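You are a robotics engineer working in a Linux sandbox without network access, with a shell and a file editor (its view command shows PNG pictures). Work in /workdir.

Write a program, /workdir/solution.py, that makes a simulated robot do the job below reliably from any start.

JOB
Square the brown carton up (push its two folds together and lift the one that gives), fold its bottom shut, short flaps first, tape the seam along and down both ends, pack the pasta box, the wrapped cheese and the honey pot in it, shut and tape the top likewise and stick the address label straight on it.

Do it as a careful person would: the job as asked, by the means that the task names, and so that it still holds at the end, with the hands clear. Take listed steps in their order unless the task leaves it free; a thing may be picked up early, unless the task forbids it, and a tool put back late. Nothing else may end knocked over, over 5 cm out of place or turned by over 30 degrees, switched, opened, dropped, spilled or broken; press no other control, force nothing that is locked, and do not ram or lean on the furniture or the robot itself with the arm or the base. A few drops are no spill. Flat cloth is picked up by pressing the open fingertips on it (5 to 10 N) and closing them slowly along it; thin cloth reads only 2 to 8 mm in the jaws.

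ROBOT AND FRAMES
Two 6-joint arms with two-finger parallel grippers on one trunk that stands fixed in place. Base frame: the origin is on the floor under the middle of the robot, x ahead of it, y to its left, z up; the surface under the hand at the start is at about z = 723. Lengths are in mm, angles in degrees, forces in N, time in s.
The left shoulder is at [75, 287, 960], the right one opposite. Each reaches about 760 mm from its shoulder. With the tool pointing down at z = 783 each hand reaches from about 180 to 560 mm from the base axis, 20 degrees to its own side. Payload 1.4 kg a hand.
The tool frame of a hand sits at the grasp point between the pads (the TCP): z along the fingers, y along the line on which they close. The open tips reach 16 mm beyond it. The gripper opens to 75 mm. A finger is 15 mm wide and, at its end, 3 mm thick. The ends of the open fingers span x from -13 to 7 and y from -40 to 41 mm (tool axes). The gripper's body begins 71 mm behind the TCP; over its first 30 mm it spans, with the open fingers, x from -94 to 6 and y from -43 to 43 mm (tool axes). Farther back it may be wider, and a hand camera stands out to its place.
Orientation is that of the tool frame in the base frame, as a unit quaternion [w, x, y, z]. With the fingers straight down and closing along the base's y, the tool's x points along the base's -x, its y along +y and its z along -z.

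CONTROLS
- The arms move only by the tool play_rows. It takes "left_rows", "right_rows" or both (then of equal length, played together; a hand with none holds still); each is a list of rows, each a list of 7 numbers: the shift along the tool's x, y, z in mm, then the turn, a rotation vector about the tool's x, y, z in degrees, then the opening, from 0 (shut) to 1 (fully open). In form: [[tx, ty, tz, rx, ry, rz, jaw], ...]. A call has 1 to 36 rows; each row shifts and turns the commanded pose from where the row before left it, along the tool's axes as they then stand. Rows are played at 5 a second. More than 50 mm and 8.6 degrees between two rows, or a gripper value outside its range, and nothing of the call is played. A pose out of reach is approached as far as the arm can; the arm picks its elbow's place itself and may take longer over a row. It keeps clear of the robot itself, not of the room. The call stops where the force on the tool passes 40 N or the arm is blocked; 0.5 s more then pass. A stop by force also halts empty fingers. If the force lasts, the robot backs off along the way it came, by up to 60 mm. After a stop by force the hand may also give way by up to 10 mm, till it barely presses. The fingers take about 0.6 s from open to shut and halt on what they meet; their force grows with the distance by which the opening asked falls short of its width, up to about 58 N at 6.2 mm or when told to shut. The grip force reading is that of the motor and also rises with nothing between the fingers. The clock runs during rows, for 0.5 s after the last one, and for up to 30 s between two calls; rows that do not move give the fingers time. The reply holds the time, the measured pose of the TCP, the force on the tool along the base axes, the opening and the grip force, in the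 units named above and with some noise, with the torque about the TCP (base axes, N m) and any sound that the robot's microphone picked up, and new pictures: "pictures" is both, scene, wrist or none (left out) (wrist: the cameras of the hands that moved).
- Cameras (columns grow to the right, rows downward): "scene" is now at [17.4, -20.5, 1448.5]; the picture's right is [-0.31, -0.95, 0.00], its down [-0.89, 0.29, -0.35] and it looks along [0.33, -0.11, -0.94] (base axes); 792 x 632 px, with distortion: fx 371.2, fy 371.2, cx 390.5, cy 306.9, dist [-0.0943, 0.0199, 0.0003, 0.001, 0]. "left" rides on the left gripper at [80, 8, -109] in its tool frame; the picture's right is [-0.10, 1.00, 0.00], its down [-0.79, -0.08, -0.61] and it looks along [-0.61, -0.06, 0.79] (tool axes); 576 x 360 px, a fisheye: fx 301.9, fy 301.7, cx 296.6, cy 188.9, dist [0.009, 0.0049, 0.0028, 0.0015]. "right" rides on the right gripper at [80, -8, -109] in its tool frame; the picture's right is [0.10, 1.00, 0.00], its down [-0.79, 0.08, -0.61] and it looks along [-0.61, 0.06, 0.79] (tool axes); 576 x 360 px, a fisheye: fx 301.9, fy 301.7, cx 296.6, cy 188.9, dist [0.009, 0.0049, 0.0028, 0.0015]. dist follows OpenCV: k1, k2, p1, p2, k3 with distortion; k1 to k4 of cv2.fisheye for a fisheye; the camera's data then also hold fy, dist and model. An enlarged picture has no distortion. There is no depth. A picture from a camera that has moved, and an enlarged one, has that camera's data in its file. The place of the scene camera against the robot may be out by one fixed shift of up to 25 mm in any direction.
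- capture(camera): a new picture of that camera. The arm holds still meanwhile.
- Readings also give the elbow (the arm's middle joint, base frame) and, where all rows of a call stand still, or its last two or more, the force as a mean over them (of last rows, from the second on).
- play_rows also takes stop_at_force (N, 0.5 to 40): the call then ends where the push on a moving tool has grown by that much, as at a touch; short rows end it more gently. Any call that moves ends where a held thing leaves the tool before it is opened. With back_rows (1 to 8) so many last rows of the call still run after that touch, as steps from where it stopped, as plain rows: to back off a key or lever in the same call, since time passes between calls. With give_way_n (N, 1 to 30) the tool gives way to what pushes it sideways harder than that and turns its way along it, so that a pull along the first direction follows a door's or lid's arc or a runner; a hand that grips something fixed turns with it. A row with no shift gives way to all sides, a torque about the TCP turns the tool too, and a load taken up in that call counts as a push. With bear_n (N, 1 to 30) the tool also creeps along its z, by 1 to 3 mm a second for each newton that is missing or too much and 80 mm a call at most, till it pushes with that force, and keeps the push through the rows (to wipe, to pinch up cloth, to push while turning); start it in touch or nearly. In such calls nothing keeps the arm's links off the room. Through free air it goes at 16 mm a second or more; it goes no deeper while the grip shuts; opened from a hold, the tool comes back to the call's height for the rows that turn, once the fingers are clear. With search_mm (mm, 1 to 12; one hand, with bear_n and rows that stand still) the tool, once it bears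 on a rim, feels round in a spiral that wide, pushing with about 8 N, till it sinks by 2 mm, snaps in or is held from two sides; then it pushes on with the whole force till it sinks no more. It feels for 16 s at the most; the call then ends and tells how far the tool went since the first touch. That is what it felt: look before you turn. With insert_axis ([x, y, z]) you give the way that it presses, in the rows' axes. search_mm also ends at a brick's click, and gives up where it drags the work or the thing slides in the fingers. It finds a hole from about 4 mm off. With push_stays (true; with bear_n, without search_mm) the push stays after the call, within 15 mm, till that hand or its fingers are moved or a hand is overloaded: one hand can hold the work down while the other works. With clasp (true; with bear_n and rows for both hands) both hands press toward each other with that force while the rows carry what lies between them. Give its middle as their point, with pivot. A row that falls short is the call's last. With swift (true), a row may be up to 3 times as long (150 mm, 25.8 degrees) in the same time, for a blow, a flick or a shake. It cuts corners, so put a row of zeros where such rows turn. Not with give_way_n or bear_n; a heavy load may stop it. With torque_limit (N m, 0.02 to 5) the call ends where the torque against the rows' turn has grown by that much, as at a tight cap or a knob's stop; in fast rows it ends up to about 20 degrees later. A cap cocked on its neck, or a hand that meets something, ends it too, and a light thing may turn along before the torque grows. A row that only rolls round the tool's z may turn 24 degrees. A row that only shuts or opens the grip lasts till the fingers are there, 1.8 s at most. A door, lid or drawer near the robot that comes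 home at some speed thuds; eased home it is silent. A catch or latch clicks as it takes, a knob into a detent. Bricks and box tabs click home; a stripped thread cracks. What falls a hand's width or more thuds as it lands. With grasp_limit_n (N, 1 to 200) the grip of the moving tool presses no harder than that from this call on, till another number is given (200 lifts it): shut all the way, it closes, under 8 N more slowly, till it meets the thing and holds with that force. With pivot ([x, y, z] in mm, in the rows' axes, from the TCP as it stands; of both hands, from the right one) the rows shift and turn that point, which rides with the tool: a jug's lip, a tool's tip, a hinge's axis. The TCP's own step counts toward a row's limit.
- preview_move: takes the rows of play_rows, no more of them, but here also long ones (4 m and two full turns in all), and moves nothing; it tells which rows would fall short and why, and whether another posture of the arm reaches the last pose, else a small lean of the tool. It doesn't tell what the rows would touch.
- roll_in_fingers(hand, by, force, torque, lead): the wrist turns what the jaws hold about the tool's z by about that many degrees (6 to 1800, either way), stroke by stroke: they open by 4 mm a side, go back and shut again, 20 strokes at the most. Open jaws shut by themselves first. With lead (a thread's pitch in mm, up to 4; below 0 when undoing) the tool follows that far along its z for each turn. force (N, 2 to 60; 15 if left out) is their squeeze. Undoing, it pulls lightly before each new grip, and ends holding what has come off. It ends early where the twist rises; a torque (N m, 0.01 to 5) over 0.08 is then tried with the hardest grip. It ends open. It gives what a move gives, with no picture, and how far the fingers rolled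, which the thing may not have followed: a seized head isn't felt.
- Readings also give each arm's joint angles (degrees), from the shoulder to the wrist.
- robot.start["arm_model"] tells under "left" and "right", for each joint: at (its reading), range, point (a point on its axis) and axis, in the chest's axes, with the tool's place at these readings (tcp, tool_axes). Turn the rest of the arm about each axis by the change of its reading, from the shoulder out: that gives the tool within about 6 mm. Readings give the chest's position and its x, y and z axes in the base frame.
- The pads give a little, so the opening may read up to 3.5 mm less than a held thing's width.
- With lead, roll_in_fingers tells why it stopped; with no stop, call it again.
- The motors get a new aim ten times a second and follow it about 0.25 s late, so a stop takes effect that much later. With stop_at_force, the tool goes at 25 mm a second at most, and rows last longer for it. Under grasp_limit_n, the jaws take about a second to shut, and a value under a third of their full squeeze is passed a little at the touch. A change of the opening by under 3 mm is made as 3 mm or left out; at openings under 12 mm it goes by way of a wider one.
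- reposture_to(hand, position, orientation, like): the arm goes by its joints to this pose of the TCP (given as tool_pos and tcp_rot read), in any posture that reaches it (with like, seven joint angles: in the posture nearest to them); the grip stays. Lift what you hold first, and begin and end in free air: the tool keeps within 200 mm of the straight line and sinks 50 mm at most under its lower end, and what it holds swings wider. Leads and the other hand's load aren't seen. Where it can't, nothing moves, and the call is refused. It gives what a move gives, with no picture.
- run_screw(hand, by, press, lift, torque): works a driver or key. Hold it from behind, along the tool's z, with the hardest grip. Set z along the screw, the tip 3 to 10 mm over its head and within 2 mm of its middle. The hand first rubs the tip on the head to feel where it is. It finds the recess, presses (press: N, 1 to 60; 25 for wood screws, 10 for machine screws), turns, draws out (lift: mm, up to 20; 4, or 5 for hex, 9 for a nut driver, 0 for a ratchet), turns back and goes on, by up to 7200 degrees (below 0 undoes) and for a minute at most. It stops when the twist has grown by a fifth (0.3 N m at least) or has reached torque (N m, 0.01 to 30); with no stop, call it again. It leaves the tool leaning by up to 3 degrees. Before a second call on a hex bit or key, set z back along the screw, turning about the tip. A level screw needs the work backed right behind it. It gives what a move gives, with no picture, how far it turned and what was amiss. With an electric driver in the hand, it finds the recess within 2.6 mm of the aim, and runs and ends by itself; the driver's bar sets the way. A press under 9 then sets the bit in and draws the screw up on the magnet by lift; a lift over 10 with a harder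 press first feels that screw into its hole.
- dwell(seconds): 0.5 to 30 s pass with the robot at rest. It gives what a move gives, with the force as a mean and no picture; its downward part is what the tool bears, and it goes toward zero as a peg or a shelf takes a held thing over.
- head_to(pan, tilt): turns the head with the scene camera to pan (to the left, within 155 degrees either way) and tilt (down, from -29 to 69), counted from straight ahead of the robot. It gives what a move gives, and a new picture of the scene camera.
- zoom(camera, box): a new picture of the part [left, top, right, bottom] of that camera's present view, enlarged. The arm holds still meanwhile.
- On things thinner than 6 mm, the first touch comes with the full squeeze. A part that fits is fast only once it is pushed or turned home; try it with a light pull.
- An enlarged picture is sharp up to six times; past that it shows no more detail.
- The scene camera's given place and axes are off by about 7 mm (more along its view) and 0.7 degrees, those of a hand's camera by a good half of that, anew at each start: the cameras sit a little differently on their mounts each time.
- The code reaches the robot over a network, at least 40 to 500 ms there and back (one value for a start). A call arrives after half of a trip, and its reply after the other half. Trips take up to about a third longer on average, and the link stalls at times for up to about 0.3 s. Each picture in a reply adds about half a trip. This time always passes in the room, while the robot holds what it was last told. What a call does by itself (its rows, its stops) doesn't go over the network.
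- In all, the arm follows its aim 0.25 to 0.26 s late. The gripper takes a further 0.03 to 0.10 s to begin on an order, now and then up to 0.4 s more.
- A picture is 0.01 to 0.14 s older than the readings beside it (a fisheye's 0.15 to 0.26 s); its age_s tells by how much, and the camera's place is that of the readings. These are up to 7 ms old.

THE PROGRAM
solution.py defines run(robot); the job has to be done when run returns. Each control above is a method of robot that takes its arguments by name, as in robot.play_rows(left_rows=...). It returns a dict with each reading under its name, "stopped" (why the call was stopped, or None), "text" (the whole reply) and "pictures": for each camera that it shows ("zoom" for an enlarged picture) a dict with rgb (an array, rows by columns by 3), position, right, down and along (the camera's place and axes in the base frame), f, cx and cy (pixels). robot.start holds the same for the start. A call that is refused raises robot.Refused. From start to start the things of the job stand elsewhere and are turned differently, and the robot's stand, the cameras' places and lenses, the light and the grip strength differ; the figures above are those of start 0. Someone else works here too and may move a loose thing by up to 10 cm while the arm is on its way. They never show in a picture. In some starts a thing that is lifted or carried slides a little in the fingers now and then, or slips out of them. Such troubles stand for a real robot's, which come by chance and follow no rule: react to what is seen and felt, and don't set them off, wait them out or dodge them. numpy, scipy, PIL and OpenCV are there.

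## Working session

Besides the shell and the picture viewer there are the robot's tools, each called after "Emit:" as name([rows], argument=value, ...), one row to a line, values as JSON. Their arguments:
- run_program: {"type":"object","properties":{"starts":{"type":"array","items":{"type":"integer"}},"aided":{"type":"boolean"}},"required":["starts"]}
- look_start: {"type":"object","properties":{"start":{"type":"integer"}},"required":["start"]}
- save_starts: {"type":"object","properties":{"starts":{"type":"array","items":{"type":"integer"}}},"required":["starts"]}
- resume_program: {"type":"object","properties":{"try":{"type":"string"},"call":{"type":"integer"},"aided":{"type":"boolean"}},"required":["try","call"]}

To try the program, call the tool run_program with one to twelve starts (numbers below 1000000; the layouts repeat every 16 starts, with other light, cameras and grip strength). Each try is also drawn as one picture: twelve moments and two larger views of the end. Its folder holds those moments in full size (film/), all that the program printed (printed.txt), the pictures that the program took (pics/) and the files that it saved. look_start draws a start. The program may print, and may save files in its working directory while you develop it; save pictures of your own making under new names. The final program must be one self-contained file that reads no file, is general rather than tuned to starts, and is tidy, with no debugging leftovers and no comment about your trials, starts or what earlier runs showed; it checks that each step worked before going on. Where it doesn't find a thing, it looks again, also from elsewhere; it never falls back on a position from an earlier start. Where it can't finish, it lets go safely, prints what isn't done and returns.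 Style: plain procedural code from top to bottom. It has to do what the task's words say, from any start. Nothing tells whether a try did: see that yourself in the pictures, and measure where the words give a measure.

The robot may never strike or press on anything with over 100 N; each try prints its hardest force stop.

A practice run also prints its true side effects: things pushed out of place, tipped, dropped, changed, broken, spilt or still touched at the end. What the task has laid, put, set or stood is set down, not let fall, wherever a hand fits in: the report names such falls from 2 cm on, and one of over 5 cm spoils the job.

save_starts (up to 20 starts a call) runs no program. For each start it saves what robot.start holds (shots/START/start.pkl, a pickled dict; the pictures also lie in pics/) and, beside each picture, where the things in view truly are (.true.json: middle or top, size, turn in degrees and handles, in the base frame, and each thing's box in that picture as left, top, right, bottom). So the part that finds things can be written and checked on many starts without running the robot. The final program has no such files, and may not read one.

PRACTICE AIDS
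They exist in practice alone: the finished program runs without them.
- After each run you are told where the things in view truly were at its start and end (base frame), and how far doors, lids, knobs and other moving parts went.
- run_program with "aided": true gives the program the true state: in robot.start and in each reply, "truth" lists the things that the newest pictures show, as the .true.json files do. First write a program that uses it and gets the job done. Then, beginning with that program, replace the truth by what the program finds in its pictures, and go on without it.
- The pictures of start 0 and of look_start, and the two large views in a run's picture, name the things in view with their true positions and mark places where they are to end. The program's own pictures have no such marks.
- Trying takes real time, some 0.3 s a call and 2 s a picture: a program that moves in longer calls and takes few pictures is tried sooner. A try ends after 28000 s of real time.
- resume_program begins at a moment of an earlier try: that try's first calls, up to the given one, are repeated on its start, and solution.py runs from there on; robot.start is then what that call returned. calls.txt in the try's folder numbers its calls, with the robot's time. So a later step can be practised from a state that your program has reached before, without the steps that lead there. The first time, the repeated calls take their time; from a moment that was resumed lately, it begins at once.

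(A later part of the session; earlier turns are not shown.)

```bash
cd /workdir; cat src/b_motion.py
```

```text
# ---------------------------------------------------------------- moving

LINK = {"robot": None, "reading": None, "heard": []}
WORLD = {"scene": (np.eye(3), np.zeros(3)), "mat": vec(420, 0, MAT_Z), "carton": None, "things": {}, "homes": {},
         "placed": [], "fallen": set(), "pan": None, "laid": np.inf, "undone": []}
ARM = {hand: {} for hand in SIDE}
MOST_LEAD = 108.0


def call(name, **arguments):
    """Uses one of the robot's controls, and keeps its readings and what it heard."""
    try:
        reply = getattr(LINK["robot"], name)(**arguments)
    except LINK["robot"].Refused as refusal:
        raise Trouble(f"{name} was refused: {refusal}")
    if "left_tool_pos" in reply:
        LINK["reading"] = reply
    for line in reply["text"].splitlines():
        if line.startswith("heard:"):
            LINK["heard"] += [sound.strip() for sound in line[6:].split(",")]
    return reply


def read_pose(hand):
    w, x, y, z = LINK["reading"][hand + "_tcp_rot"]
    return vec(*LINK["reading"][hand + "_tool_pos"]), Rotation.from_quat([x, y, z, w]).as_matrix()


def read_joints(hand):
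    return joints_for(hand, *read_pose(hand))


def read_gap(hand):
    return LINK["reading"][hand + "_finger_gap"]


def has_lost_load(hand):
    return read_gap(hand) < (ARM[hand]["load"] or {}).get("least gap", -np.inf)


def true_pose(hand, q, errors=None):
    """Where the tool is when the joints read q. Errors: six of the joints, then shift and tilt of the root."""
    errors = ARM[hand]["errors"] if errors is None else errors
    place, axes = chain(hand, q + errors[:6])[:2]
    tilt = turn(vec(*errors[9:11], 0))
    return ROOT[hand] + errors[6:9] + tilt @ (place - ROOT[hand]), tilt @ axes


def pose_of(hand):
    return true_pose(hand, read_joints(hand))


def where(hand, at=TIP):
    place, axes = pose_of(hand)
    return place + axes @ at


def way(place, axes, jaw=None, at=TIP, push=np.zeros(3)):
    """A way point: the tool's point `at` is at the place and pushes with a force; the jaws' gap is in mm."""
    return {"place": place, "axes": axes, "jaw": jaw, "at": at, "push": push}


def shifted(point, shift=np.zeros(3), **changes):
    return {**point, "place": point["place"] + shift, **changes}


def aim(hand, shift=np.zeros(3), **changes):
    """The way point that the hand was last sent to, with changes."""
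    return shifted(ARM[hand]["aim"], shift, **changes)


def joints_at(hand, point):
    """What the joints read at a way point."""
    errors = ARM[hand]["errors"]
    untilt = turn(vec(*errors[9:11], 0)).T
    place = point["place"] - point["axes"] @ point["at"] - ROOT[hand] - errors[6:9]
    return joints_for(hand, ROOT[hand] + untilt @ place, untilt @ point["axes"]) - errors[:6]


def way_at(hand, q, jaw, at=TIP):
    place, axes = true_pose(hand, q)
    return way(place + axes @ at, axes, jaw, at)


def led_joints(hand, point):
    """The joint angles that bring the soft arm to a way point: they lead by what each joint bears, as far as the robot allows."""
    q, load = joints_at(hand, point), ARM[hand]["load"]
    torque = levers(hand, q, point["at"]) @ point["push"]
    if load:
        torque += levers(hand, q, load["middle"]) @ Z * load["weight"]
    give = torque / 1000 / STIFFNESS
    return q + np.degrees(give) * MOST_LEAD / max(norm(give @ levers(hand, q, TCP)), MOST_LEAD)


def command_for(hand, point):
    """The joint angles to ask for; where the wrist is at a limit, the point keeps its place and the tool leans."""
    wanted = led_joints(hand, point) + ARM[hand]["trim"]
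    q = np.clip(wanted, LOWEST + 0.7, HIGHEST - 0.7)
    lever = levers(hand, q, point["at"])
    q[:3] += np.linalg.lstsq(lever[:3].T, (wanted - q) @ lever, rcond=0.05)[0]
    return q


def take_over(hand):
    """Goes on from where the hand is, as the robot does at the start and after a stop."""
    arm = ARM[hand]
    arm.update(sent=read_pose(hand), aim=way_at(hand, read_joints(hand), arm["aim"]["jaw"], arm["aim"]["at"]), adrift=True)


def fall_short(hand, mm, deg):
    """Goes on from the nearest pose in reach, as the robot does; it lies by so much from the pose asked for."""
    place, axes = ARM[hand]["sent"]
    near_place, near_axes = chain(hand, read_joints(hand) + command_for(hand, aim(hand)) - joints_at(hand, aim(hand)))[:2]
    ARM[hand].update(sent=(place + mm * unit(near_place - place), axes @ turn(deg * unit(turn_of(axes.T @ near_axes)))), adrift=True)


def fall_in(hand):
    """Rows are relative, so after a stop the robot's aim is known only roughly. This sets it anew, where the robot allows."""
    place, axes = ARM[hand]["sent"]
    with contextlib.suppress(Trouble):
        call("reposture_to", hand=hand, position=place.tolist(), orientation=np.roll(Rotation.from_matrix(axes).as_quat(), 1).tolist(),
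             like=LINK["reading"][hand + "_joint angles"])
        ARM[hand]["adrift"] = False


def rows_for(paths):
    """Rows for lists of way points. Each comes with the number of its point and the poses that it asks for."""
    poses = {hand: ARM[hand]["sent"] for hand in paths}
    for index, points in enumerate(zip(*paths.values())):
        goals = {hand: chain(hand, command_for(hand, point))[:2] for hand, point in zip(paths, points)}
        steps = {hand: (goals[hand][0] - place, turn_of(axes.T @ goals[hand][1])) for hand, (place, axes) in poses.items()}
        parts = int(max(max(norm(shift) / 48, norm(twist) / 8.3) for shift, twist in steps.values())) + 1
        for _ in range(parts):
            row = {}
            for (hand, (shift, twist)), point in zip(steps.items(), points):
                place, axes = poses[hand]
                row[hand] = [*map(float, axes.T @ shift / parts), *map(float, twist / parts), float(np.clip(point["jaw"] / JAW_SPAN, 0, 1))]
                poses = {**poses, hand: (place + shift / parts, axes @ turn(twist / parts))}
            yield row, index, poses


def play(paths, rest=0, **options):
    """Plays lists of way points, one a row, for one hand or both, and waits for `rest` seconds.

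    It passes over a point that is just out of reach, and goes on if a thing has only shifted in the fingers.
    """
    paths = {hand: points + points[-1:] * round(5 * rest) for hand, points in paths.items()}
    while all(paths.values()):
        rows = list(itertools.islice(rows_for(paths), 36))
        reply = call("play_rows", **{hand + "_rows": [row[hand] for row, _, _ in rows] for hand in paths}, **options)
        loose = re.search(r"row (\d+) \((left|right) hand\): the held thing left", reply["text"])
        short = re.findall(r"(left|right) hand out of reach, [^:]*: row (\d+) .*?short by ([\d.]+) mm and ([\d.]+)", reply["text"])
        _, done, poses = rows[min(int(loose[1] if loose else short[0][1] if short else 36), len(rows)) - 1]
        for hand in paths:
            ARM[hand].update(sent=poses[hand], aim=paths[hand][done])
            if reply["stopped"]:
                take_over(hand)
        for hand, _, mm, deg in [] if reply["stopped"] else short:
            fall_short(hand, float(mm), float(deg))
        if loose:
            wait(1.5)
        for hand in paths:
            if has_lost_load(hand) or loose and loose[2] == hand and read_gap(hand) < 0.3:
                raise Slip(f"the {hand} hand has lost its hold")
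        if not loose and (reply["stopped"] or any(float(one[2]) > 20 for one in short)):
            raise Trouble(reply["stopped"] or "a pose was out of reach")
        for hand in paths:
            ARM[hand]["aim"] = paths[hand][done]
        passed = not loose and bool(short or len(rows) < 36)
        paths = {hand: points[done + passed:] for hand, points in paths.items()}


def move(paths, mm=20, deg=5, **options):
    """Moves one hand or both straight through their way points, by at most mm and deg a row."""
    last = {hand: ARM[hand]["aim"] for hand in paths}
    fine = {hand: [] for hand in paths}
    for together in zip(*paths.values()):
        legs = {}
        for hand, b in zip(paths, together):
            a = last[hand]
            a = shifted(a, a["axes"] @ (b["at"] - a["at"]), at=b["at"])
            last[hand] = b = {**b, "jaw": a["jaw"] if b["jaw"] is None else b["jaw"]}
            legs[hand] = a, b, turn_of(a["axes"].T @ b["axes"])
        count = max(max((norm(b["place"] - a["place"]) + 2 * norm(b["push"] - a["push"])) / mm, norm(twist) / deg)
                    for a, b, twist in legs.values())
        for t in np.linspace(0, 1, int(count + 2 - 1e-6) if count > 1 else 2)[1:]:
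            for hand, (a, b, twist) in legs.items():
                blend = {key: a[key] + (b[key] - a[key]) * t for key in ("place", "jaw", "push")}
                fine[hand].append({**b, **blend, "axes": a["axes"] @ turn(twist * t)})
    play(fine, **options)


def wait(seconds):
    while seconds > 0:
        call("dwell", seconds=float(np.clip(seconds, 0.5, 30)))
        seconds -= 30


def lag(hand):
    """How far a hand is from its aim."""
    return where(hand, aim(hand)["at"]) - aim(hand)["place"]


def settle(*hands, within=1.0):
    """Brings free hands to their aim: what the joints fall short by is added to the command."""
    for _ in range(4):
        if all(norm(lag(hand)) < within for hand in hands):
            return
        for hand in hands:
            short = joints_at(hand, aim(hand)) - read_joints(hand)
            ARM[hand]["trim"] = np.clip(ARM[hand]["trim"] + 0.8 * short, -6, 6)
        play({hand: [aim(hand)] for hand in hands}, rest=0.6)


def body_balls(hand, q, jaw, loaded=True):
    """Balls that fill the hand, what it holds and the arm."""
    own = [hand_balls(hand, jaw)] + ([ARM[hand]["load"]["balls"]] if loaded and ARM[hand]["load"] else [])
    return np.vstack([carried(np.vstack(own), *true_pose(hand, q)), arm_balls(hand, q)])


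def surroundings(but=None):
    """The things beside the mat as solids; whatever stands behind the mat counts as one wall that leans back."""
    x, y, _ = WORLD["mat"]
    solids = [block((near + back, -700, 0), (1200, left, top)) for back, top in ((0, 850), (30, 1000))
              for near, left in ((max(x + 180, 605), min(y, x - 410) + 10), (x + 180, y - 100))]
    return solids + [solid for name, thing in WORLD["things"].items() if name != but for solid in thing["solids"]]


def carton_solids():
    return list(boards(WORLD["carton"]).values()) if WORLD["carton"] else []


def obstacles():
    """All that a hand on its way keeps clear of. Till the things are found, the table counts as higher."""
    table = block((WORLD["mat"][0] - 185, -700, 0), (1200, 900, MAT_Z if WORLD["things"] else 800))
    return [table, HEAD] + surroundings() + carton_solids()


def ease(hand, points, solids=None):
    """How well the way points suit an arm: its spare degrees, or half its room (mm) if that is less."""
    least = np.inf
    for point in points:
        least = min(least, spare(hand, led_joints(hand, point)))
        if solids and least > -10:
            least = min(least, gap_to_solids(body_balls(hand, joints_at(hand, point), point["jaw"] or 0), solids) / 2)
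    return least


def choose(choices, worth, enough=7):
    """The first of the choices that is worth enough, or else the best."""
    best, most = None, -np.inf
    for choice in choices:
        value = worth(choice)
        if value > most:
            best, most = choice, value
        if most >= enough:
            break
    return best, most


def room_for(hand, jaw):
    """A function that tells how much room (mm) the arm has at given joint angles."""
    solids, other = obstacles(), OTHER[hand]
    other_arm = body_balls(other, read_joints(other), read_gap(other))

    def room(q):
        balls = body_balls(hand, q, jaw)
        return min(gap_to_solids(balls, solids), gap_to_balls(balls, other_arm) - 15, 20 + 4 * spare(hand, q))
    return room


def route(hand, corners, pace):
    """Joint angles, one set a row, that ease from corner to corner."""
    path = []
    for a, b in zip(corners, corners[1:]):
        poses = [chain(hand, q)[:2] for q in np.linspace(a, b, 5)]
        length = sum(max(norm(p1 - p0) / 36, norm(turn_of(r0.T @ r1)) / 6.5) for (p0, r0), (p1, r1) in zip(poses, poses[1:]))
        t = np.linspace(0, 1, int(1.25 * length / pace) + 3)[1:]
        path += list(a + np.outer(t - 0.3 * np.sin(2 * np.pi * t) / (2 * np.pi), b - a))
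    return path


def travel(hand, point, rest=0.6):
    """Takes a hand through free air to a way point, round whatever stands between."""
    jaw = aim(hand)["jaw"] if point["jaw"] is None else point["jaw"]
    start, end = (np.clip(joints_at(hand, p), LOWEST, HIGHEST) for p in (aim(hand), point))
    room = room_for(hand, max(jaw, read_gap(hand)))
    ends = [(chain(hand, q)[0], room(q)) for q in (start, end)]
    load = ARM[hand]["load"]

    def lack(q):
        place, axes = chain(hand, q)[:2]
        wanted = min(22, *(there - 3 + 0.15 * norm(place - end_place) for end_place, there in ends))
        lean = np.degrees(np.arccos(np.clip(axes[2] @ load["up"], -1, 1))) - 40 if load and "up" in load else 0
        return max(wanted - room(q), lean)

    dice = np.random.default_rng(0)
    best, least = None, np.inf
    for attempt in range(600):
        stops = np.linspace(start, end, 2 + (attempt > 0) + (attempt > 150))
        stops[1:-1] += dice.normal(size=stops[1:-1].shape) * min(6 + attempt / 5, 30)
        path = route(hand, stops, 0.65 if load else 1)
        worst = 0
        for k in dice.permutation(len(path)):
            worst = max(worst, lack(path[k]))
            if worst >= least:
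                break
        if worst < least:
            best, least = path, worst
        if least <= 0:
            break
    if least > 15:
        raise Trouble(f"the {hand} arm finds no way")
    ARM[hand]["trim"], middle = np.zeros(6), len(best) // 2
    path = [way_at(hand, q, jaw) for q in best[:-1]] + [{**point, "jaw": jaw}]
    if ARM[hand]["adrift"]:
        play({hand: path[:middle]})
        fall_in(hand)
        path = path[middle:]
    play({hand: path}, rest=rest)


def park(*hands):
    """Takes the hands out to the sides, clear of the scene camera's view."""
    for hand in hands or SIDE:
        point = way(vec(330, 520 * SIDE[hand], 1000), pointing(hand, 10, yaw=35 * SIDE[hand]))
        if norm(aim(hand)["place"] - point["place"]) > 60:
            travel(hand, point, rest=0)


def above(point, up):
    """A way point above another; close to the robot it lies a little ahead, too."""
    return shifted(point, up * Z + X * np.clip(380 - (point["place"] - point["axes"] @ point["at"])[0], 0, 25))


def put_back(hand):
    """Sets what a hand holds down where it was taken."""
    name, (origin, own) = ARM[hand]["load"]["name"], ARM[hand]["load"]["pose"]
    home = WORLD["homes"][name]
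    spots = [way(home["place"] + ahead * X, home["axes"] @ own.T, 0, origin) for ahead in (0, 8, 16)]
    lying = choose(spots, lambda point: ease(hand, [point]), -1)[0]
    travel(hand, above(lying, 110))
    move({hand: [shifted(lying, 16 * Z)]}, mm=12, rest=0.6)
    if norm(lag(hand)) < 12:
        settle(hand, within=2)
    move({hand: [lying]}, mm=4)
    ARM[hand]["load"], WORLD["things"][name] = None, home
    WORLD["fallen"].discard(name)
    move({hand: [aim(hand)]}, rest=0.4)
    #D print('  down', off(hand), force(hand))
    move({hand: [aim(hand, jaw=min(read_gap(hand) + 33, JAW_SPAN))]}, rest=0.6)
    move({hand: [aim(hand, 50 * Z), above(aim(hand), 110)]}, mm=15)
```

```bash
cd /workdir; cat src/f_look.py src/y_run.py
```

```text
# ---------------------------------------------------------------- finding things

# Where a thing is looked for first, from the middle of the mat, how far round there, and at which turns.
ZONES = {"pasta box": (vec(-30, 420, 0), vec(290, 240), np.arange(-90, 90, 6)),
         "wrapped cheese": (vec(-30, 420, 0), vec(290, 240), np.arange(-90, 90, 6)),
         "label": (vec(170, 330, 0), vec(200, 200), np.arange(-44, 45, 4)),
         "honey pot": (vec(-50, -440, 0), vec(220, 200), np.zeros(1)),
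         "tape gun": (vec(-90, -320, 0), vec(150, 150), np.arange(-45, 46, 3))}
# The other shapes and turns in which a thing is looked for, once it may have fallen.
TUMBLES = {"pasta box": [("tipped pasta box", np.arange(-90, 90, 6))],
           "wrapped cheese": [("tipped cheese", np.arange(-90, 90, 6)), ("overturned cheese", np.arange(-90, 90, 6))],
           "honey pot": [("lying pot", np.arange(-180, 0, 10)), ("lying pot", np.arange(0, 180, 10))],
           "tape gun": [("tape gun", np.arange(48, 315, 4))]}


def turn_head(pan):
    if WORLD["pan"] != pan:
        WORLD["pan"], WORLD["view"] = pan, picture_from(call("head_to", pan=pan, tilt=58)["pictures"]["scene"])


def locate_again(picture, thing, reach):
    turns = [0] if thing["shape"] == "honey pot" else thing["yaw"] + np.arange(-6, 7, 3)
    return locate(picture, thing["shape"], thing["place"], reach, turns, 3, thing["place"][2], carton_solids())


def close_picture(thing):
    points = placed(thing["shape"], thing["place"], thing["axes"])[0]
    middle = (points.min(0) + points.max(0)) / 2
    return scene_picture(middle, norm(points - middle).max() + 60)


def find_thing(name, rivals=()):
    """Finds a thing on the table. If in doubt, it looks farther round, with the head turned.

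    Rivals are doubtful matches from elsewhere; one of them counts if the table has no better.
    """
    offset, reach, yaws = ZONES[name]
    middle, found = WORLD["mat"] + offset, []
    forms = [(name, yaws)] + TUMBLES.get(name, []) * (name in WORLD["fallen"])
    park()
    for pan, more in ((0, 0), (round(heading(middle) / 2), 100), (round(heading(middle)), 40)):
        turn_head(pan)
        picture = scene_picture(middle, reach.max() + more + 110)
        roughs = [locate(picture, form, middle, reach + more, turns, 6) for form, turns in forms]
        found.append(max((locate_again(close_picture(rough), rough, 9) for rough in roughs), key=likeness))
        if likeness(found[-1]) > 0.8:
            break
    turn_head(0)
    thing = max(found, key=lambda one: likeness(one) + 0.1 * (one is found[0]))
    thing = max([thing, *rivals], key=likeness)
    #D seen_thing(name, thing, len(found))
    if likeness(thing) < 0.55:
        raise Trouble(f"the {name} is not to be seen")
    WORLD["things"][name] = thing
    return thing


def confirmed(hand, name):
    """Looks at a thing with the camera of the hand over it; gives nothing if it may have been moved meanwhile.

    That camera judges best where the thing lies to its right or left, so only this is taken over.
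    If it fails twice at one place, the scene camera has found the thing there twice and is right.
    """
    thing, picture = WORLD["things"][name], hand_picture(hand)
    now = locate(picture, thing["shape"], thing["place"], 15, [thing["yaw"]], 3, thing["place"][2], carton_solids())
    #D e = placed(now['shape'], now['place'], now['axes'], picture['eye']); save(name, picture, e[0], e[2]); refresh(); seen_thing(name, now, 0); print('     shift', now['place'] - thing['place'])
    if likeness(now) > 0.48 and now["share"] > 0.4 and norm(now["place"] - thing["place"]) < 14:
        sideways = picture["axes"][:, 0] * (1, 1, 0)
        return {**thing, "place": thing["place"] + sideways * np.clip(sideways @ (now["place"] - thing["place"]), -7, 7)}
    doubted, WORLD["doubted"] = WORLD.get("doubted", 0), thing["place"]
    return thing if norm(thing["place"] - doubted) < 4 else None


def survey():
    for name in ZONES:
        find_thing(name)


def look_at_flat(near):
    """The flat carton, looked for close to where it lay and, if it is not there, farther round."""
    for reach, swing, step in ((12, 6, 4), (130, 45, 7)):
        flat = locate(scene_picture(near["place"], 270 + reach), "flat carton", near["place"], reach,
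                      near["yaw"] + np.arange(-swing, swing + 1, 3), step, MAT_Z)
        #D print('  flat', flat['place'][:2], flat['yaw'], '%.2f %.2f' % (flat['share'], flat['colour']), flat['count'])
        if flat["share"] > 0.55:
            return flat
    raise Trouble("the flat carton is not to be seen")


def flipped(carton, place, yaw):
    """The carton standing with its other end up."""
    return carton_at(place, turn(Z * yaw), carton["lower"], carton["upper"], -carton["shear"])


def all_poses(carton):
    """The carton on each of its faces, at headings all round."""
    place, ends = carton["middle"], sorted((carton["upper"], carton["lower"]), key=sum, reverse=True)
    standing = [carton_at(place, turn(Z * yaw), *order) for order in (ends, ends[::-1]) for yaw in range(-25, 111, 45)]
    return standing + [carton_at(place, turn(Z * yaw) @ axes, *ends) for axes in (ON_SIDE, ON_END) for yaw in range(-135, 181, 45)]


def sheared(carton):
    """Till one of its ends is shut, the standing carton may have sheared either way."""
    loose = not is_lying(carton) and not is_shut(carton) and carton["lower"].min() < 85
    return [{**carton, "shear": shear} for shear in (-10, 10) if loose]


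def credit(picture, carton):
    """How well a fitted carton suits the picture: its edges are met, and the mat does not show where its boards are."""
    points = np.array([middle + axes @ (half * (i, j, 0)) for middle, axes, half in boards(carton).values()
                       for i in (-0.5, 0.5) for j in (-0.5, 0.5)])
    return carton["share"] * min(1, np.mean(redness(picture, points) > WORLD["least red"]) / 0.7)


def look_at_carton(guess=None, shear=2, flaps=5, or_else=(), anyhow=False):
    """Parks the hands and finds the carton; shear and flaps tell how far the guess may be off in these.

    It may also be as in one of the guesses `or_else`, and with `anyhow` it may have tumbled into any pose.
    """
    def best(picture, guesses, reach, swing):
        found = [locate_carton(picture, one, reach, swing, shear, flaps) for one in guesses]
        return max(({**carton, "share": credit(picture, carton)} for carton in found), key=lambda carton: carton["share"])

    guess = WORLD["carton"] = guess or WORLD["carton"]
    park()
    picture = scene_picture(guess["middle"], 290)
    near, far = best(picture, [guess], 30, 10), best(picture, [guess, *or_else, *sheared(guess)], 120, 25)
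    carton = far if far["share"] > near["share"] + 0.04 * (norm(near["middle"] - guess["middle"]) < 25) else near
    if carton["share"] < 0.5:
        poses = all_poses(guess) if anyhow else [moved(guess, guess["middle"], turn(Z * yaw)) for yaw in (0, -45, 45)]
        rough = best(scene_picture(guess["middle"], 480), poses, 240, 25)
        picture = scene_picture(rough["middle"], 290)
        far = best(picture, [rough], 10, 5)
        carton = far if far["share"] > carton["share"] + 0.08 else carton
    #D seen_carton(picture, guess, carton, near, far, shear, flaps)
    if carton["share"] < 0.38:
        raise Trouble("the carton is not as it should be")
    WORLD["carton"] = carton
    return carton


def look_at_top():
    """Finds the carton with its flaps folded; they may lie shut or stand ajar."""
    return look_at_carton({**WORLD["carton"], "upper": SHUT}, flaps=0, or_else=[{**WORLD["carton"], "upper": AJAR}])


def track_carton(guess):
    """Finds the carton close to a guess with the hands where they are; if they hide it, the guess stands."""
    now = locate_carton(scene_picture(guess["middle"], 290), guess, 20, 5, 0.3, 0)
    #D print('  track', '%.2f' % now['share'], now['count'], now['middle'] - guess['middle'], yaw_of(now) - yaw_of(guess), '|', now['middle'].round(), round(yaw_of(now)), true_carton())
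    WORLD["carton"] = now if now["count"] > 60 and now["share"] > 0.4 else guess
    return WORLD["carton"]


def check_place():
    """Makes sure that the carton has not left its place since it was found; the hands stay where they are."""
    carton = WORLD["carton"]
    picture = scene_picture(carton["middle"], 290)
    now = locate_carton(picture, carton, 5, 0, 0.3, 2)
    #D print('  still', '%.2f' % now['share'], now['count'], now['middle'] - carton['middle'])
    if now["count"] > 50 and (now["share"] < 0.6 * carton["share"] or norm(now["middle"] - carton["middle"]) > 9):
        WORLD["carton"] = locate_carton(picture, carton, 120, 25, 0.3, 2)
        raise Trouble("the carton is no longer where it was found")
# ---------------------------------------------------------------- the job

STEPS = (("measuring the arms", calibrate), ("finding the things", survey), ("squaring the carton up", square_up),
         ("standing it up", stand_up), ("folding its bottom shut", fold_bottom), ("taping its bottom", tape_seam),
         ("turning it over", turn_over), ("packing it", pack), ("folding its top shut", fold_top), ("taping its top", tape_seam),
         ("sticking the label on", stick_label))


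def back_off(hand):
    """Ends a hand's push, lets go of a flap, and takes the hand up."""
    arm = ARM[hand]
    if has_lost_load(hand):
        WORLD["fallen"].add(arm["load"]["name"])
        arm["load"] = None
    jaw = 0 if arm["load"] else read_gap(hand) + 15 * (read_gap(hand) > 0.8)
    arm["trim"], here = np.zeros(6), way_at(hand, read_joints(hand), jaw)
    play({hand: [here]}, rest=0.8)
    if here["place"][2] < 960:
        lifts = [drawn_back(here, back, up) for up in (100, 60, 25) for back in (15, 50)]
        move({hand: [choose(lifts, lambda point: ease(hand, [point]), 1)[0]]}, mm=12)


def let_go():
    """Frees both hands after some trouble, and sets down what they hold."""
    for action, hand in itertools.product((back_off, put_back, park), ("right", "left")):
        if action is not put_back or ARM[hand]["load"] and ARM[hand]["load"]["weight"]:
            try:
                action(hand)
            except Trouble as trouble:
                print(f"Trouble while letting go: {trouble}.")


def look_again():
    """Finds the carton after some trouble, whatever has become of it."""
    carton = WORLD["carton"]
    if carton and is_lying(carton) and max(*carton["upper"], *carton["lower"]) < 45:
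        hold = hold_at(base_of(carton), yaw_of(carton))
        look_at_carton(shear=8, flaps=3, or_else=[lying_tube(hold, angle) for angle in range(4, 110, 12)], anyhow=True)
    elif carton and is_shut(carton) and not is_lying(carton):
        tops = [{**carton, "upper": upper} for upper in ((SHUT, AJAR) if WORLD["laid"] < np.inf else (AJAR, SHUT))]
        look_at_carton(tops[0], flaps=0, or_else=tops[1:], anyhow=True)
    elif carton:
        look_at_carton(shear=8, flaps=0 if is_shut(carton) else 20, anyhow=True)


def carry_out(what, step):
    """Does a step of the job, and takes it up again after trouble; tells whether it got done."""
    for attempt in range(5):
        try:
            if attempt:
                look_again()
            step()
            return True
        except Trouble as trouble:
            #D troubled(step, trouble)
            print(f"Trouble while {what}: {trouble}.")
            let_go()
    return False


def begin(robot):
    LINK.update(robot=robot, reading=robot.start)
    for hand in SIDE:
        ARM[hand].update(errors=USUAL_ERRORS, trim=np.zeros(6), load=None, aim={"jaw": JAW_SPAN, "at": TIP})
        take_over(hand)


def run(robot):
    begin(robot)
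    for number, (what, step) in enumerate(STEPS):
        if not carry_out(what, step):
            WORLD["undone"] += [what for what, _ in STEPS[number:]]
            break
    print(f"Not done: {', '.join(WORLD['undone'])}." if WORLD["undone"] else "The carton is packed, taped and labelled.")
```

```bash
cd /workdir; ls runs | tail -14; ls runs/142_500013 2>/dev/null | head; for d in runs/142*500013*; do sed -n 60,145p $d/calls.txt | cut -c1-170; cat $d/printed.txt; done
```

```text
141_start228
141_start229
142_start500006
142_start500009
142_start500010
142_start500011
142_start500012
142_start500013
142_start500014
142_start500015
142_start500016
142_start500017
142_start500023
142_start500024
60 129.8 s zoom
61 131.2 s zoom
62 131.5 s zoom
63 131.9 s zoom
64 133.6 s head_to
65 133.9 s zoom
66 134.4 s zoom
67 136.1 s head_to
68 136.4 s zoom
69 136.8 s zoom
70 138.8 s head_to
71 139.0 s zoom
72 140.3 s zoom
73 140.7 s zoom
74 145.7 s play_rows
75 151.0 s play_rows
76 151.2 s zoom
77 153.5 s play_rows
78 154.9 s play_rows
79 157.0 s play_rows
80 158.4 s play_rows
81 159.8 s play_rows
82 161.3 s play_rows
83 162.7 s play_rows
84 164.9 s play_rows
85 167.1 s play_rows
86 169.4 s play_rows
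87 172.6 s play_rows
88 175.5 s play_rows
89 177.3 s play_rows
90 177.5 s zoom
91 177.8 s zoom
92 180.3 s play_rows
93 182.9 s play_rows
94 184.6 s play_rows
95 187.3 s play_rows
96 190.9 s play_rows
97 194.4 s play_rows
98 194.5 s zoom
99 199.7 s play_rows
100 204.5 s play_rows
101 204.6 s zoom
102 205.0 s zoom
103 206.4 s play_rows
104 208.2 s play_rows
105 208.3 s zoom
106 210.7 s play_rows
107 212.1 s play_rows
108 214.2 s play_rows
109 215.6 s play_rows
110 217.1 s play_rows
111 218.5 s play_rows
112 219.9 s play_rows
113 222.0 s play_rows
114 224.2 s play_rows
115 226.5 s play_rows
116 229.7 s play_rows
117 232.6 s play_rows
118 234.4 s play_rows
119 234.6 s zoom
120 235.0 s zoom
121 237.5 s play_rows
122 240.1 s play_rows
123 241.8 s play_rows
124 244.4 s play_rows
125 248.3 s play_rows
126 251.8 s play_rows
127 252.0 s zoom
128 252.4 s zoom
129 254.9 s play_rows
130 256.5 s play_rows
131 256.7 s zoom
132 257.1 s zoom
133 259.6 s play_rows
134 261.3 s play_rows
135 261.4 s zoom
136 261.8 s zoom
137 264.3 s play_rows
138 265.9 s play_rows
Trouble while squaring the carton up: the flat carton is not to be seen.
Trouble while squaring the carton up: the flat carton is not to be seen.
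Trouble while squaring the carton up: the flat carton is not to be seen.
Trouble while squaring the carton up: the flat carton is not to be seen.
Trouble while squaring the carton up: the flat carton is not to be seen.
Not done: squaring the carton up, standing it up, folding its bottom shut, taping its bottom, turning it over, packing it, folding its top shut, taping its top, sticking the label on.
```

```bash
cd /workdir; ls runs/142_start500013 runs/142_start500013/pics | tr '\n' ' ' | cut -c1-2500; python3 dev/m.py 142_start500013 'pics/075_zoom.png,pics/089_zoom.png,pics/097_zoom.png,pics/100_zoom.png,pics/104_zoom.png,pics/118_zoom.png,pics/119_zoom.png,pics/126_zoom.png,pics/127_zoom.png' 3 520; cat dev/m.py
```

```text
runs/142_start500013: calls.txt film film.png pics printed.txt solution.py  runs/142_start500013/pics: 000_left.json 000_left.png 000_right.json 000_right.png 000_scene.json 000_scene.png 008_scene.json 008_scene.png 009_zoom.json 009_zoom.png 010_zoom.json 010_zoom.png 011_left.json 011_left.png 014_left.json 014_left.png 016_left.json 016_left.png 019_left.json 019_left.png 022_left.json 022_left.png 024_left.json 024_left.png 027_left.json 027_left.png 029_left.json 029_left.png 032_left.json 032_left.png 034_left.json 034_left.png 037_left.json 037_left.png 040_right.json 040_right.png 043_right.json 043_right.png 045_right.json 045_right.png 048_right.json 048_right.png 051_right.json 051_right.png 053_right.json 053_right.png 056_right.json 056_right.png 058_right.json 058_right.png 061_right.json 061_right.png 063_right.json 063_right.png 066_right.json 066_right.png 068_zoom.json 068_zoom.png 069_scene.json 069_scene.png 070_zoom.json 070_zoom.png 071_zoom.json 071_zoom.png 072_zoom.json 072_zoom.png 073_zoom.json 073_zoom.png 074_zoom.json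 074_zoom.png 075_zoom.json 075_zoom.png 077_zoom.json 077_zoom.png 078_zoom.json 078_zoom.png 079_scene.json 079_scene.png 080_zoom.json 080_zoom.png 081_zoom.json 081_zoom.png 082_scene.json 082_scene.png 083_zoom.json 083_zoom.png 084_zoom.json 084_zoom.png 085_scene.json 085_scene.png 086_zoom.json 086_zoom.png 087_zoom.json 087_zoom.png 088_zoom.json 088_zoom.png 092_zoom.json 092_zoom.png 108_zoom.json 108_zoom.png 109_zoom.json 109_zoom.png 118_zoom.json 118_zoom.png 122_zoom.json 122_zoom.png 123_zoom.json 123_zoom.png 126_zoom.json 126_zoom.png 142_zoom.json 142_zoom.png 143_zoom.json 143_zoom.png 151_zoom.json 151_zoom.png 152_zoom.json 152_zoom.png 155_zoom.json 155_zoom.png 156_zoom.json 156_zoom.png 160_zoom.json 160_zoom.png 161_zoom.json 161_zoom.png 
3 (1560, 414)
#!/usr/bin/env python3
"m.py try pattern [cols] [width]: montage into /workdir/pics/m.png"
import sys,glob,os
from PIL import Image,ImageDraw
d=sorted(glob.glob(f'/workdir/runs/{sys.argv[1]}'))+sorted(glob.glob(f'/workdir/runs/{sys.argv[1]}*')); d=d[0]
fs=[f for p in sys.argv[2].split(',') for f in sorted(glob.glob(d+'/'+p))]
cols=int(sys.argv[3]) if len(sys.argv)>3 else 3; w=int(sys.argv[4]) if len(sys.argv)>4 else 500
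if not fs: Image.new('RGB',(20,20)).save('/workdir/pics/m.png'); print('none'); sys.exit()
ims=[Image.open(f).convert('RGB') for f in fs]; ims=[i.resize((w,int(i.height*w/i.width)),Image.LANCZOS) for i in ims]
g=float(os.environ.get('G',0.75)); ims=[i.point(lambda v:int(255*(v/255)**g)) for i in ims]
rows=[ims[i:i+cols] for i in range(0,len(ims),cols)]; H=sum(max(i.height for i in r) for r in rows)
o=Image.new('RGB',(cols*w,H)); y=0; k=0
for r in rows:
    for j,i in enumerate(r):
        o.paste(i,(j*w,y)); ImageDraw.Draw(o).text((j*w+3,y+3),os.path.basename(fs[k])[:-4],fill=(255,255,0)); k+=1
    y+=max(i.height for i in r)
o.save('/workdir/pics/m.png'); print(len(fs),o.size)
```

```bash
cd /workdir; python3 dev/m.py 142_start500013 'pics/088_zoom.png,pics/092_zoom.png,pics/108_zoom.png,pics/118_zoom.png,pics/122_zoom.png,pics/126_zoom.png,pics/142_zoom.png,pics/143_zoom.png,pics/151_zoom.png' 3 520
```

```text
9 (1560, 1242)
```

View /workdir/pics/m.png

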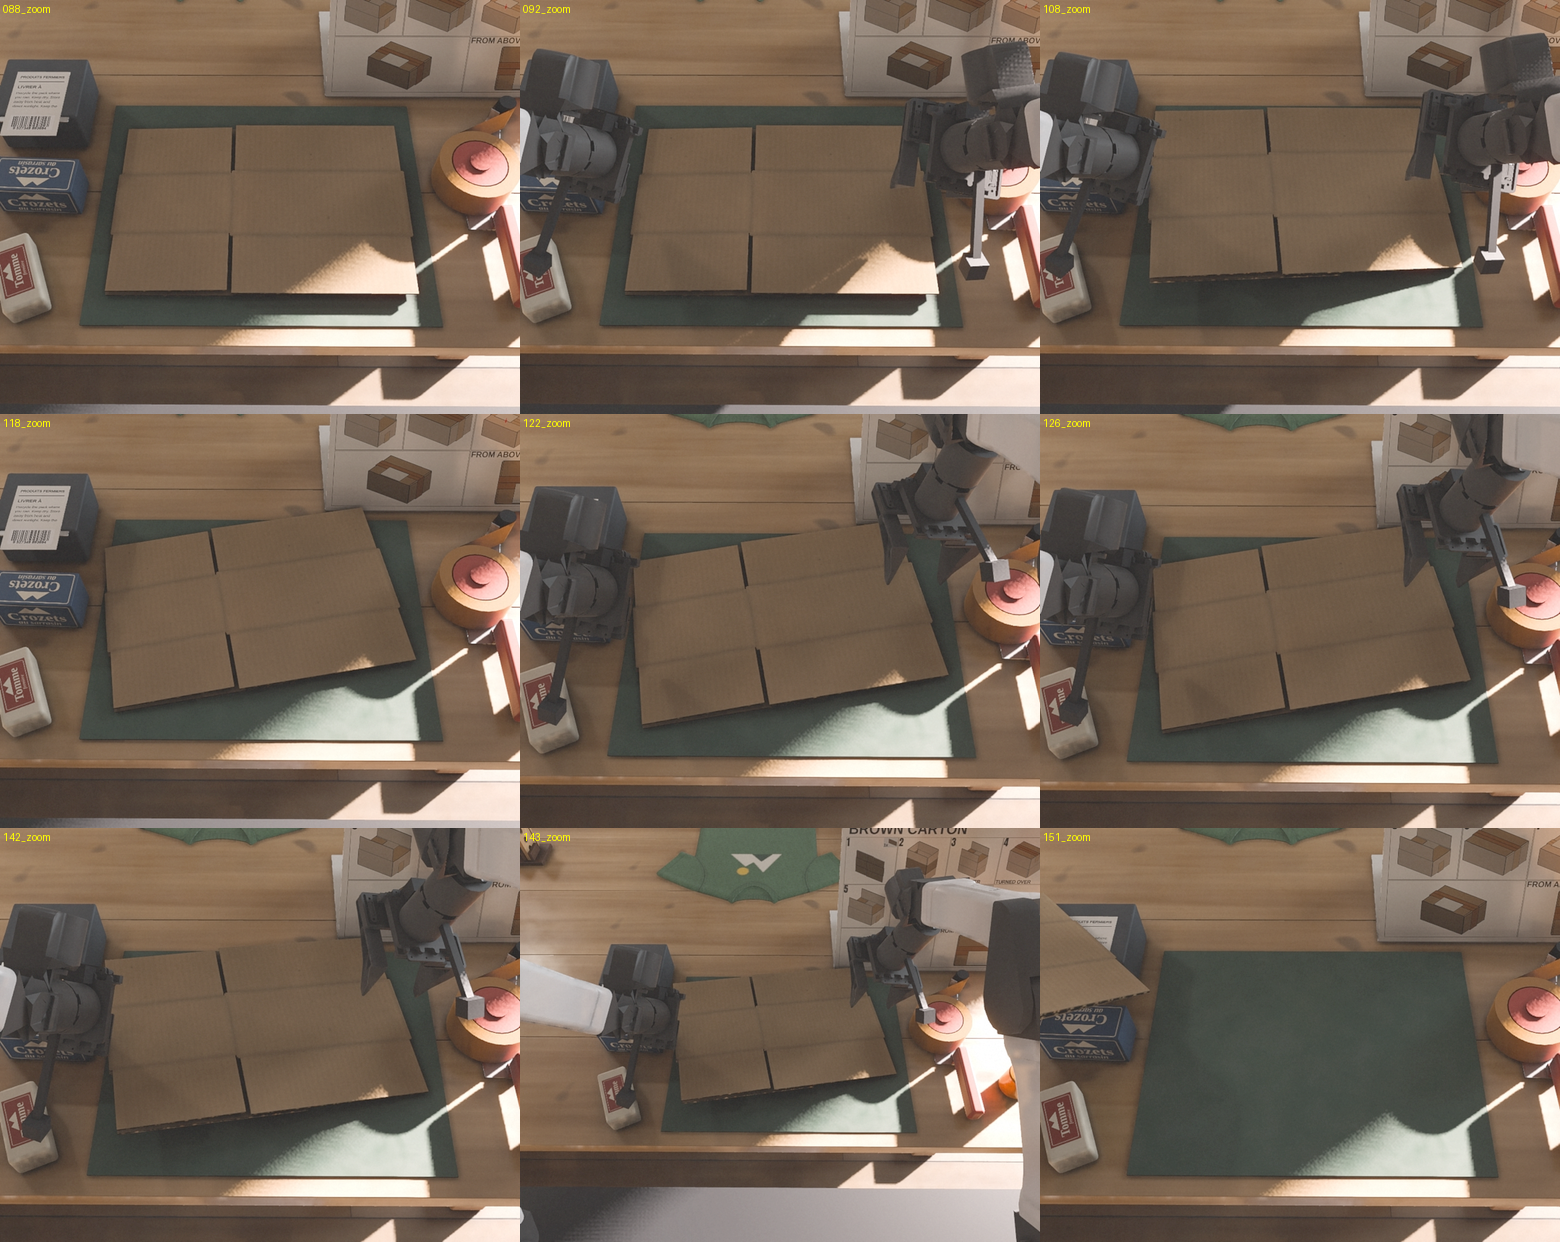

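```bash
cd /workdir; ls runs/142_start500014/pics | grep png | sed 's/.png//' | tr '\n' ' ' | cut -c900-3000; echo; cat runs/142_start500014/printed.txt; awk '$2>640 && $2<800' runs/142_start500014/calls.txt | tr '\n' ';' | cut -c1-2500; echo; ls runs/142_start500014/film; ls runs/142_start500024/pics | grep png | sed 's/.png//' | tr '\n' ' ' | cut -c400-3000
```

```text
om 351_right 379_zoom 380_zoom 381_zoom 382_zoom 384_right 389_right 391_right 393_zoom 396_right 414_zoom 415_zoom 416_zoom 417_zoom 420_right 424_right 426_right 428_zoom 431_right 

Trouble while finding the things: the honey pot is not to be seen.
Trouble while taping its bottom: stopped in row 36 (left hand): the force on the tool passed its limit at 43 N (the readings are from after the stop); the commanded pose is now the measured one.
Trouble while taping its bottom: the left arm finds no way.
Trouble while taping its bottom: a pose was out of reach.
Trouble while taping its bottom: the left arm finds no way.
Trouble while taping its bottom: a pose was out of reach.
Not done: taping its bottom, turning it over, packing it, folding its top shut, taping its top, sticking the label on.
218 643.3 s play_rows;219 645.5 s play_rows;220 648.5 s play_rows;221 649.0 s capture;222 652.9 s play_rows;223 655.9 s play_rows;224 657.7 s play_rows;225 659.6 s play_rows;226 661.5 s play_rows;227 663.6 s play_rows;228 667.8 s play_rows;229 670.2 s play_rows;230 672.3 s play_rows;231 674.3 s play_rows;232 677.0 s play_rows;233 686.9 s play_rows;234 689.1 s play_rows;235 691.1 s play_rows;236 694.1 s play_rows;237 704.3 s play_rows;238 708.7 s play_rows;239 712.1 s play_rows;240 714.0 s play_rows;241 715.6 s play_rows;242 718.2 s play_rows;243 719.9 s play_rows;244 722.7 s play_rows;245 724.7 s play_rows;246 726.0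 s reposture_to;247 728.0 s play_rows;248 731.5 s play_rows;249 732.8 s reposture_to;250 736.4 s play_rows;251 736.9 s zoom;252 740.0 s zoom;253 740.7 s zoom;254 742.6 s zoom;255 747.9 s play_rows;256 748.3 s capture;257 751.6 s play_rows;258 753.5 s play_rows;259 755.9 s play_rows;260 756.4 s capture;261 761.4 s play_rows;262 761.9 s capture;263 766.3 s play_rows;264 766.8 s zoom;265 777.0 s play_rows;266 780.8 s play_rows;267 781.3 s capture;268 783.8 s play_rows;269 785.6 s play_rows;270 787.5 s play_rows;271 789.3 s play_rows;272 791.1 s play_rows;273 794.6 s play_rows;274 798.2 s play_rows;

00_0s.png
01_34s.png
02_71s.png
03_119s.png
04_167s.png
05_240s.png
06_355s.png
07_502s.png
08_687s.png
09_859s.png
10_1005s.png
11_1163s.png
om 117_zoom 130_zoom 134_zoom 149_zoom 152_zoom 163_zoom 166_zoom 179_zoom 180_zoom 181_zoom 184_right 188_right 190_right 200_zoom 201_zoom 202_zoom 203_zoom 204_scene 205_zoom 206_zoom 207_zoom 208_scene 209_zoom 210_zoom 211_zoom 212_scene 215_zoom 216_zoom 217_zoom 218_zoom 219_scene 220_zoom 221_zoom 222_zoom 223_scene 224_zoom 225_zoom 226_zoom 227_scene 230_zoom 231_zoom 232_zoom 233_zoom 234_scene 235_zoom 236_zoom 237_zoom 238_scene 239_zoom 240_zoom 241_zoom 242_scene 245_zoom 246_zoom 247_zoom 248_zoom 249_scene 250_zoom 251_zoom 252_zoom 253_scene 254_zoom 255_zoom 256_zoom 257_scene 
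```

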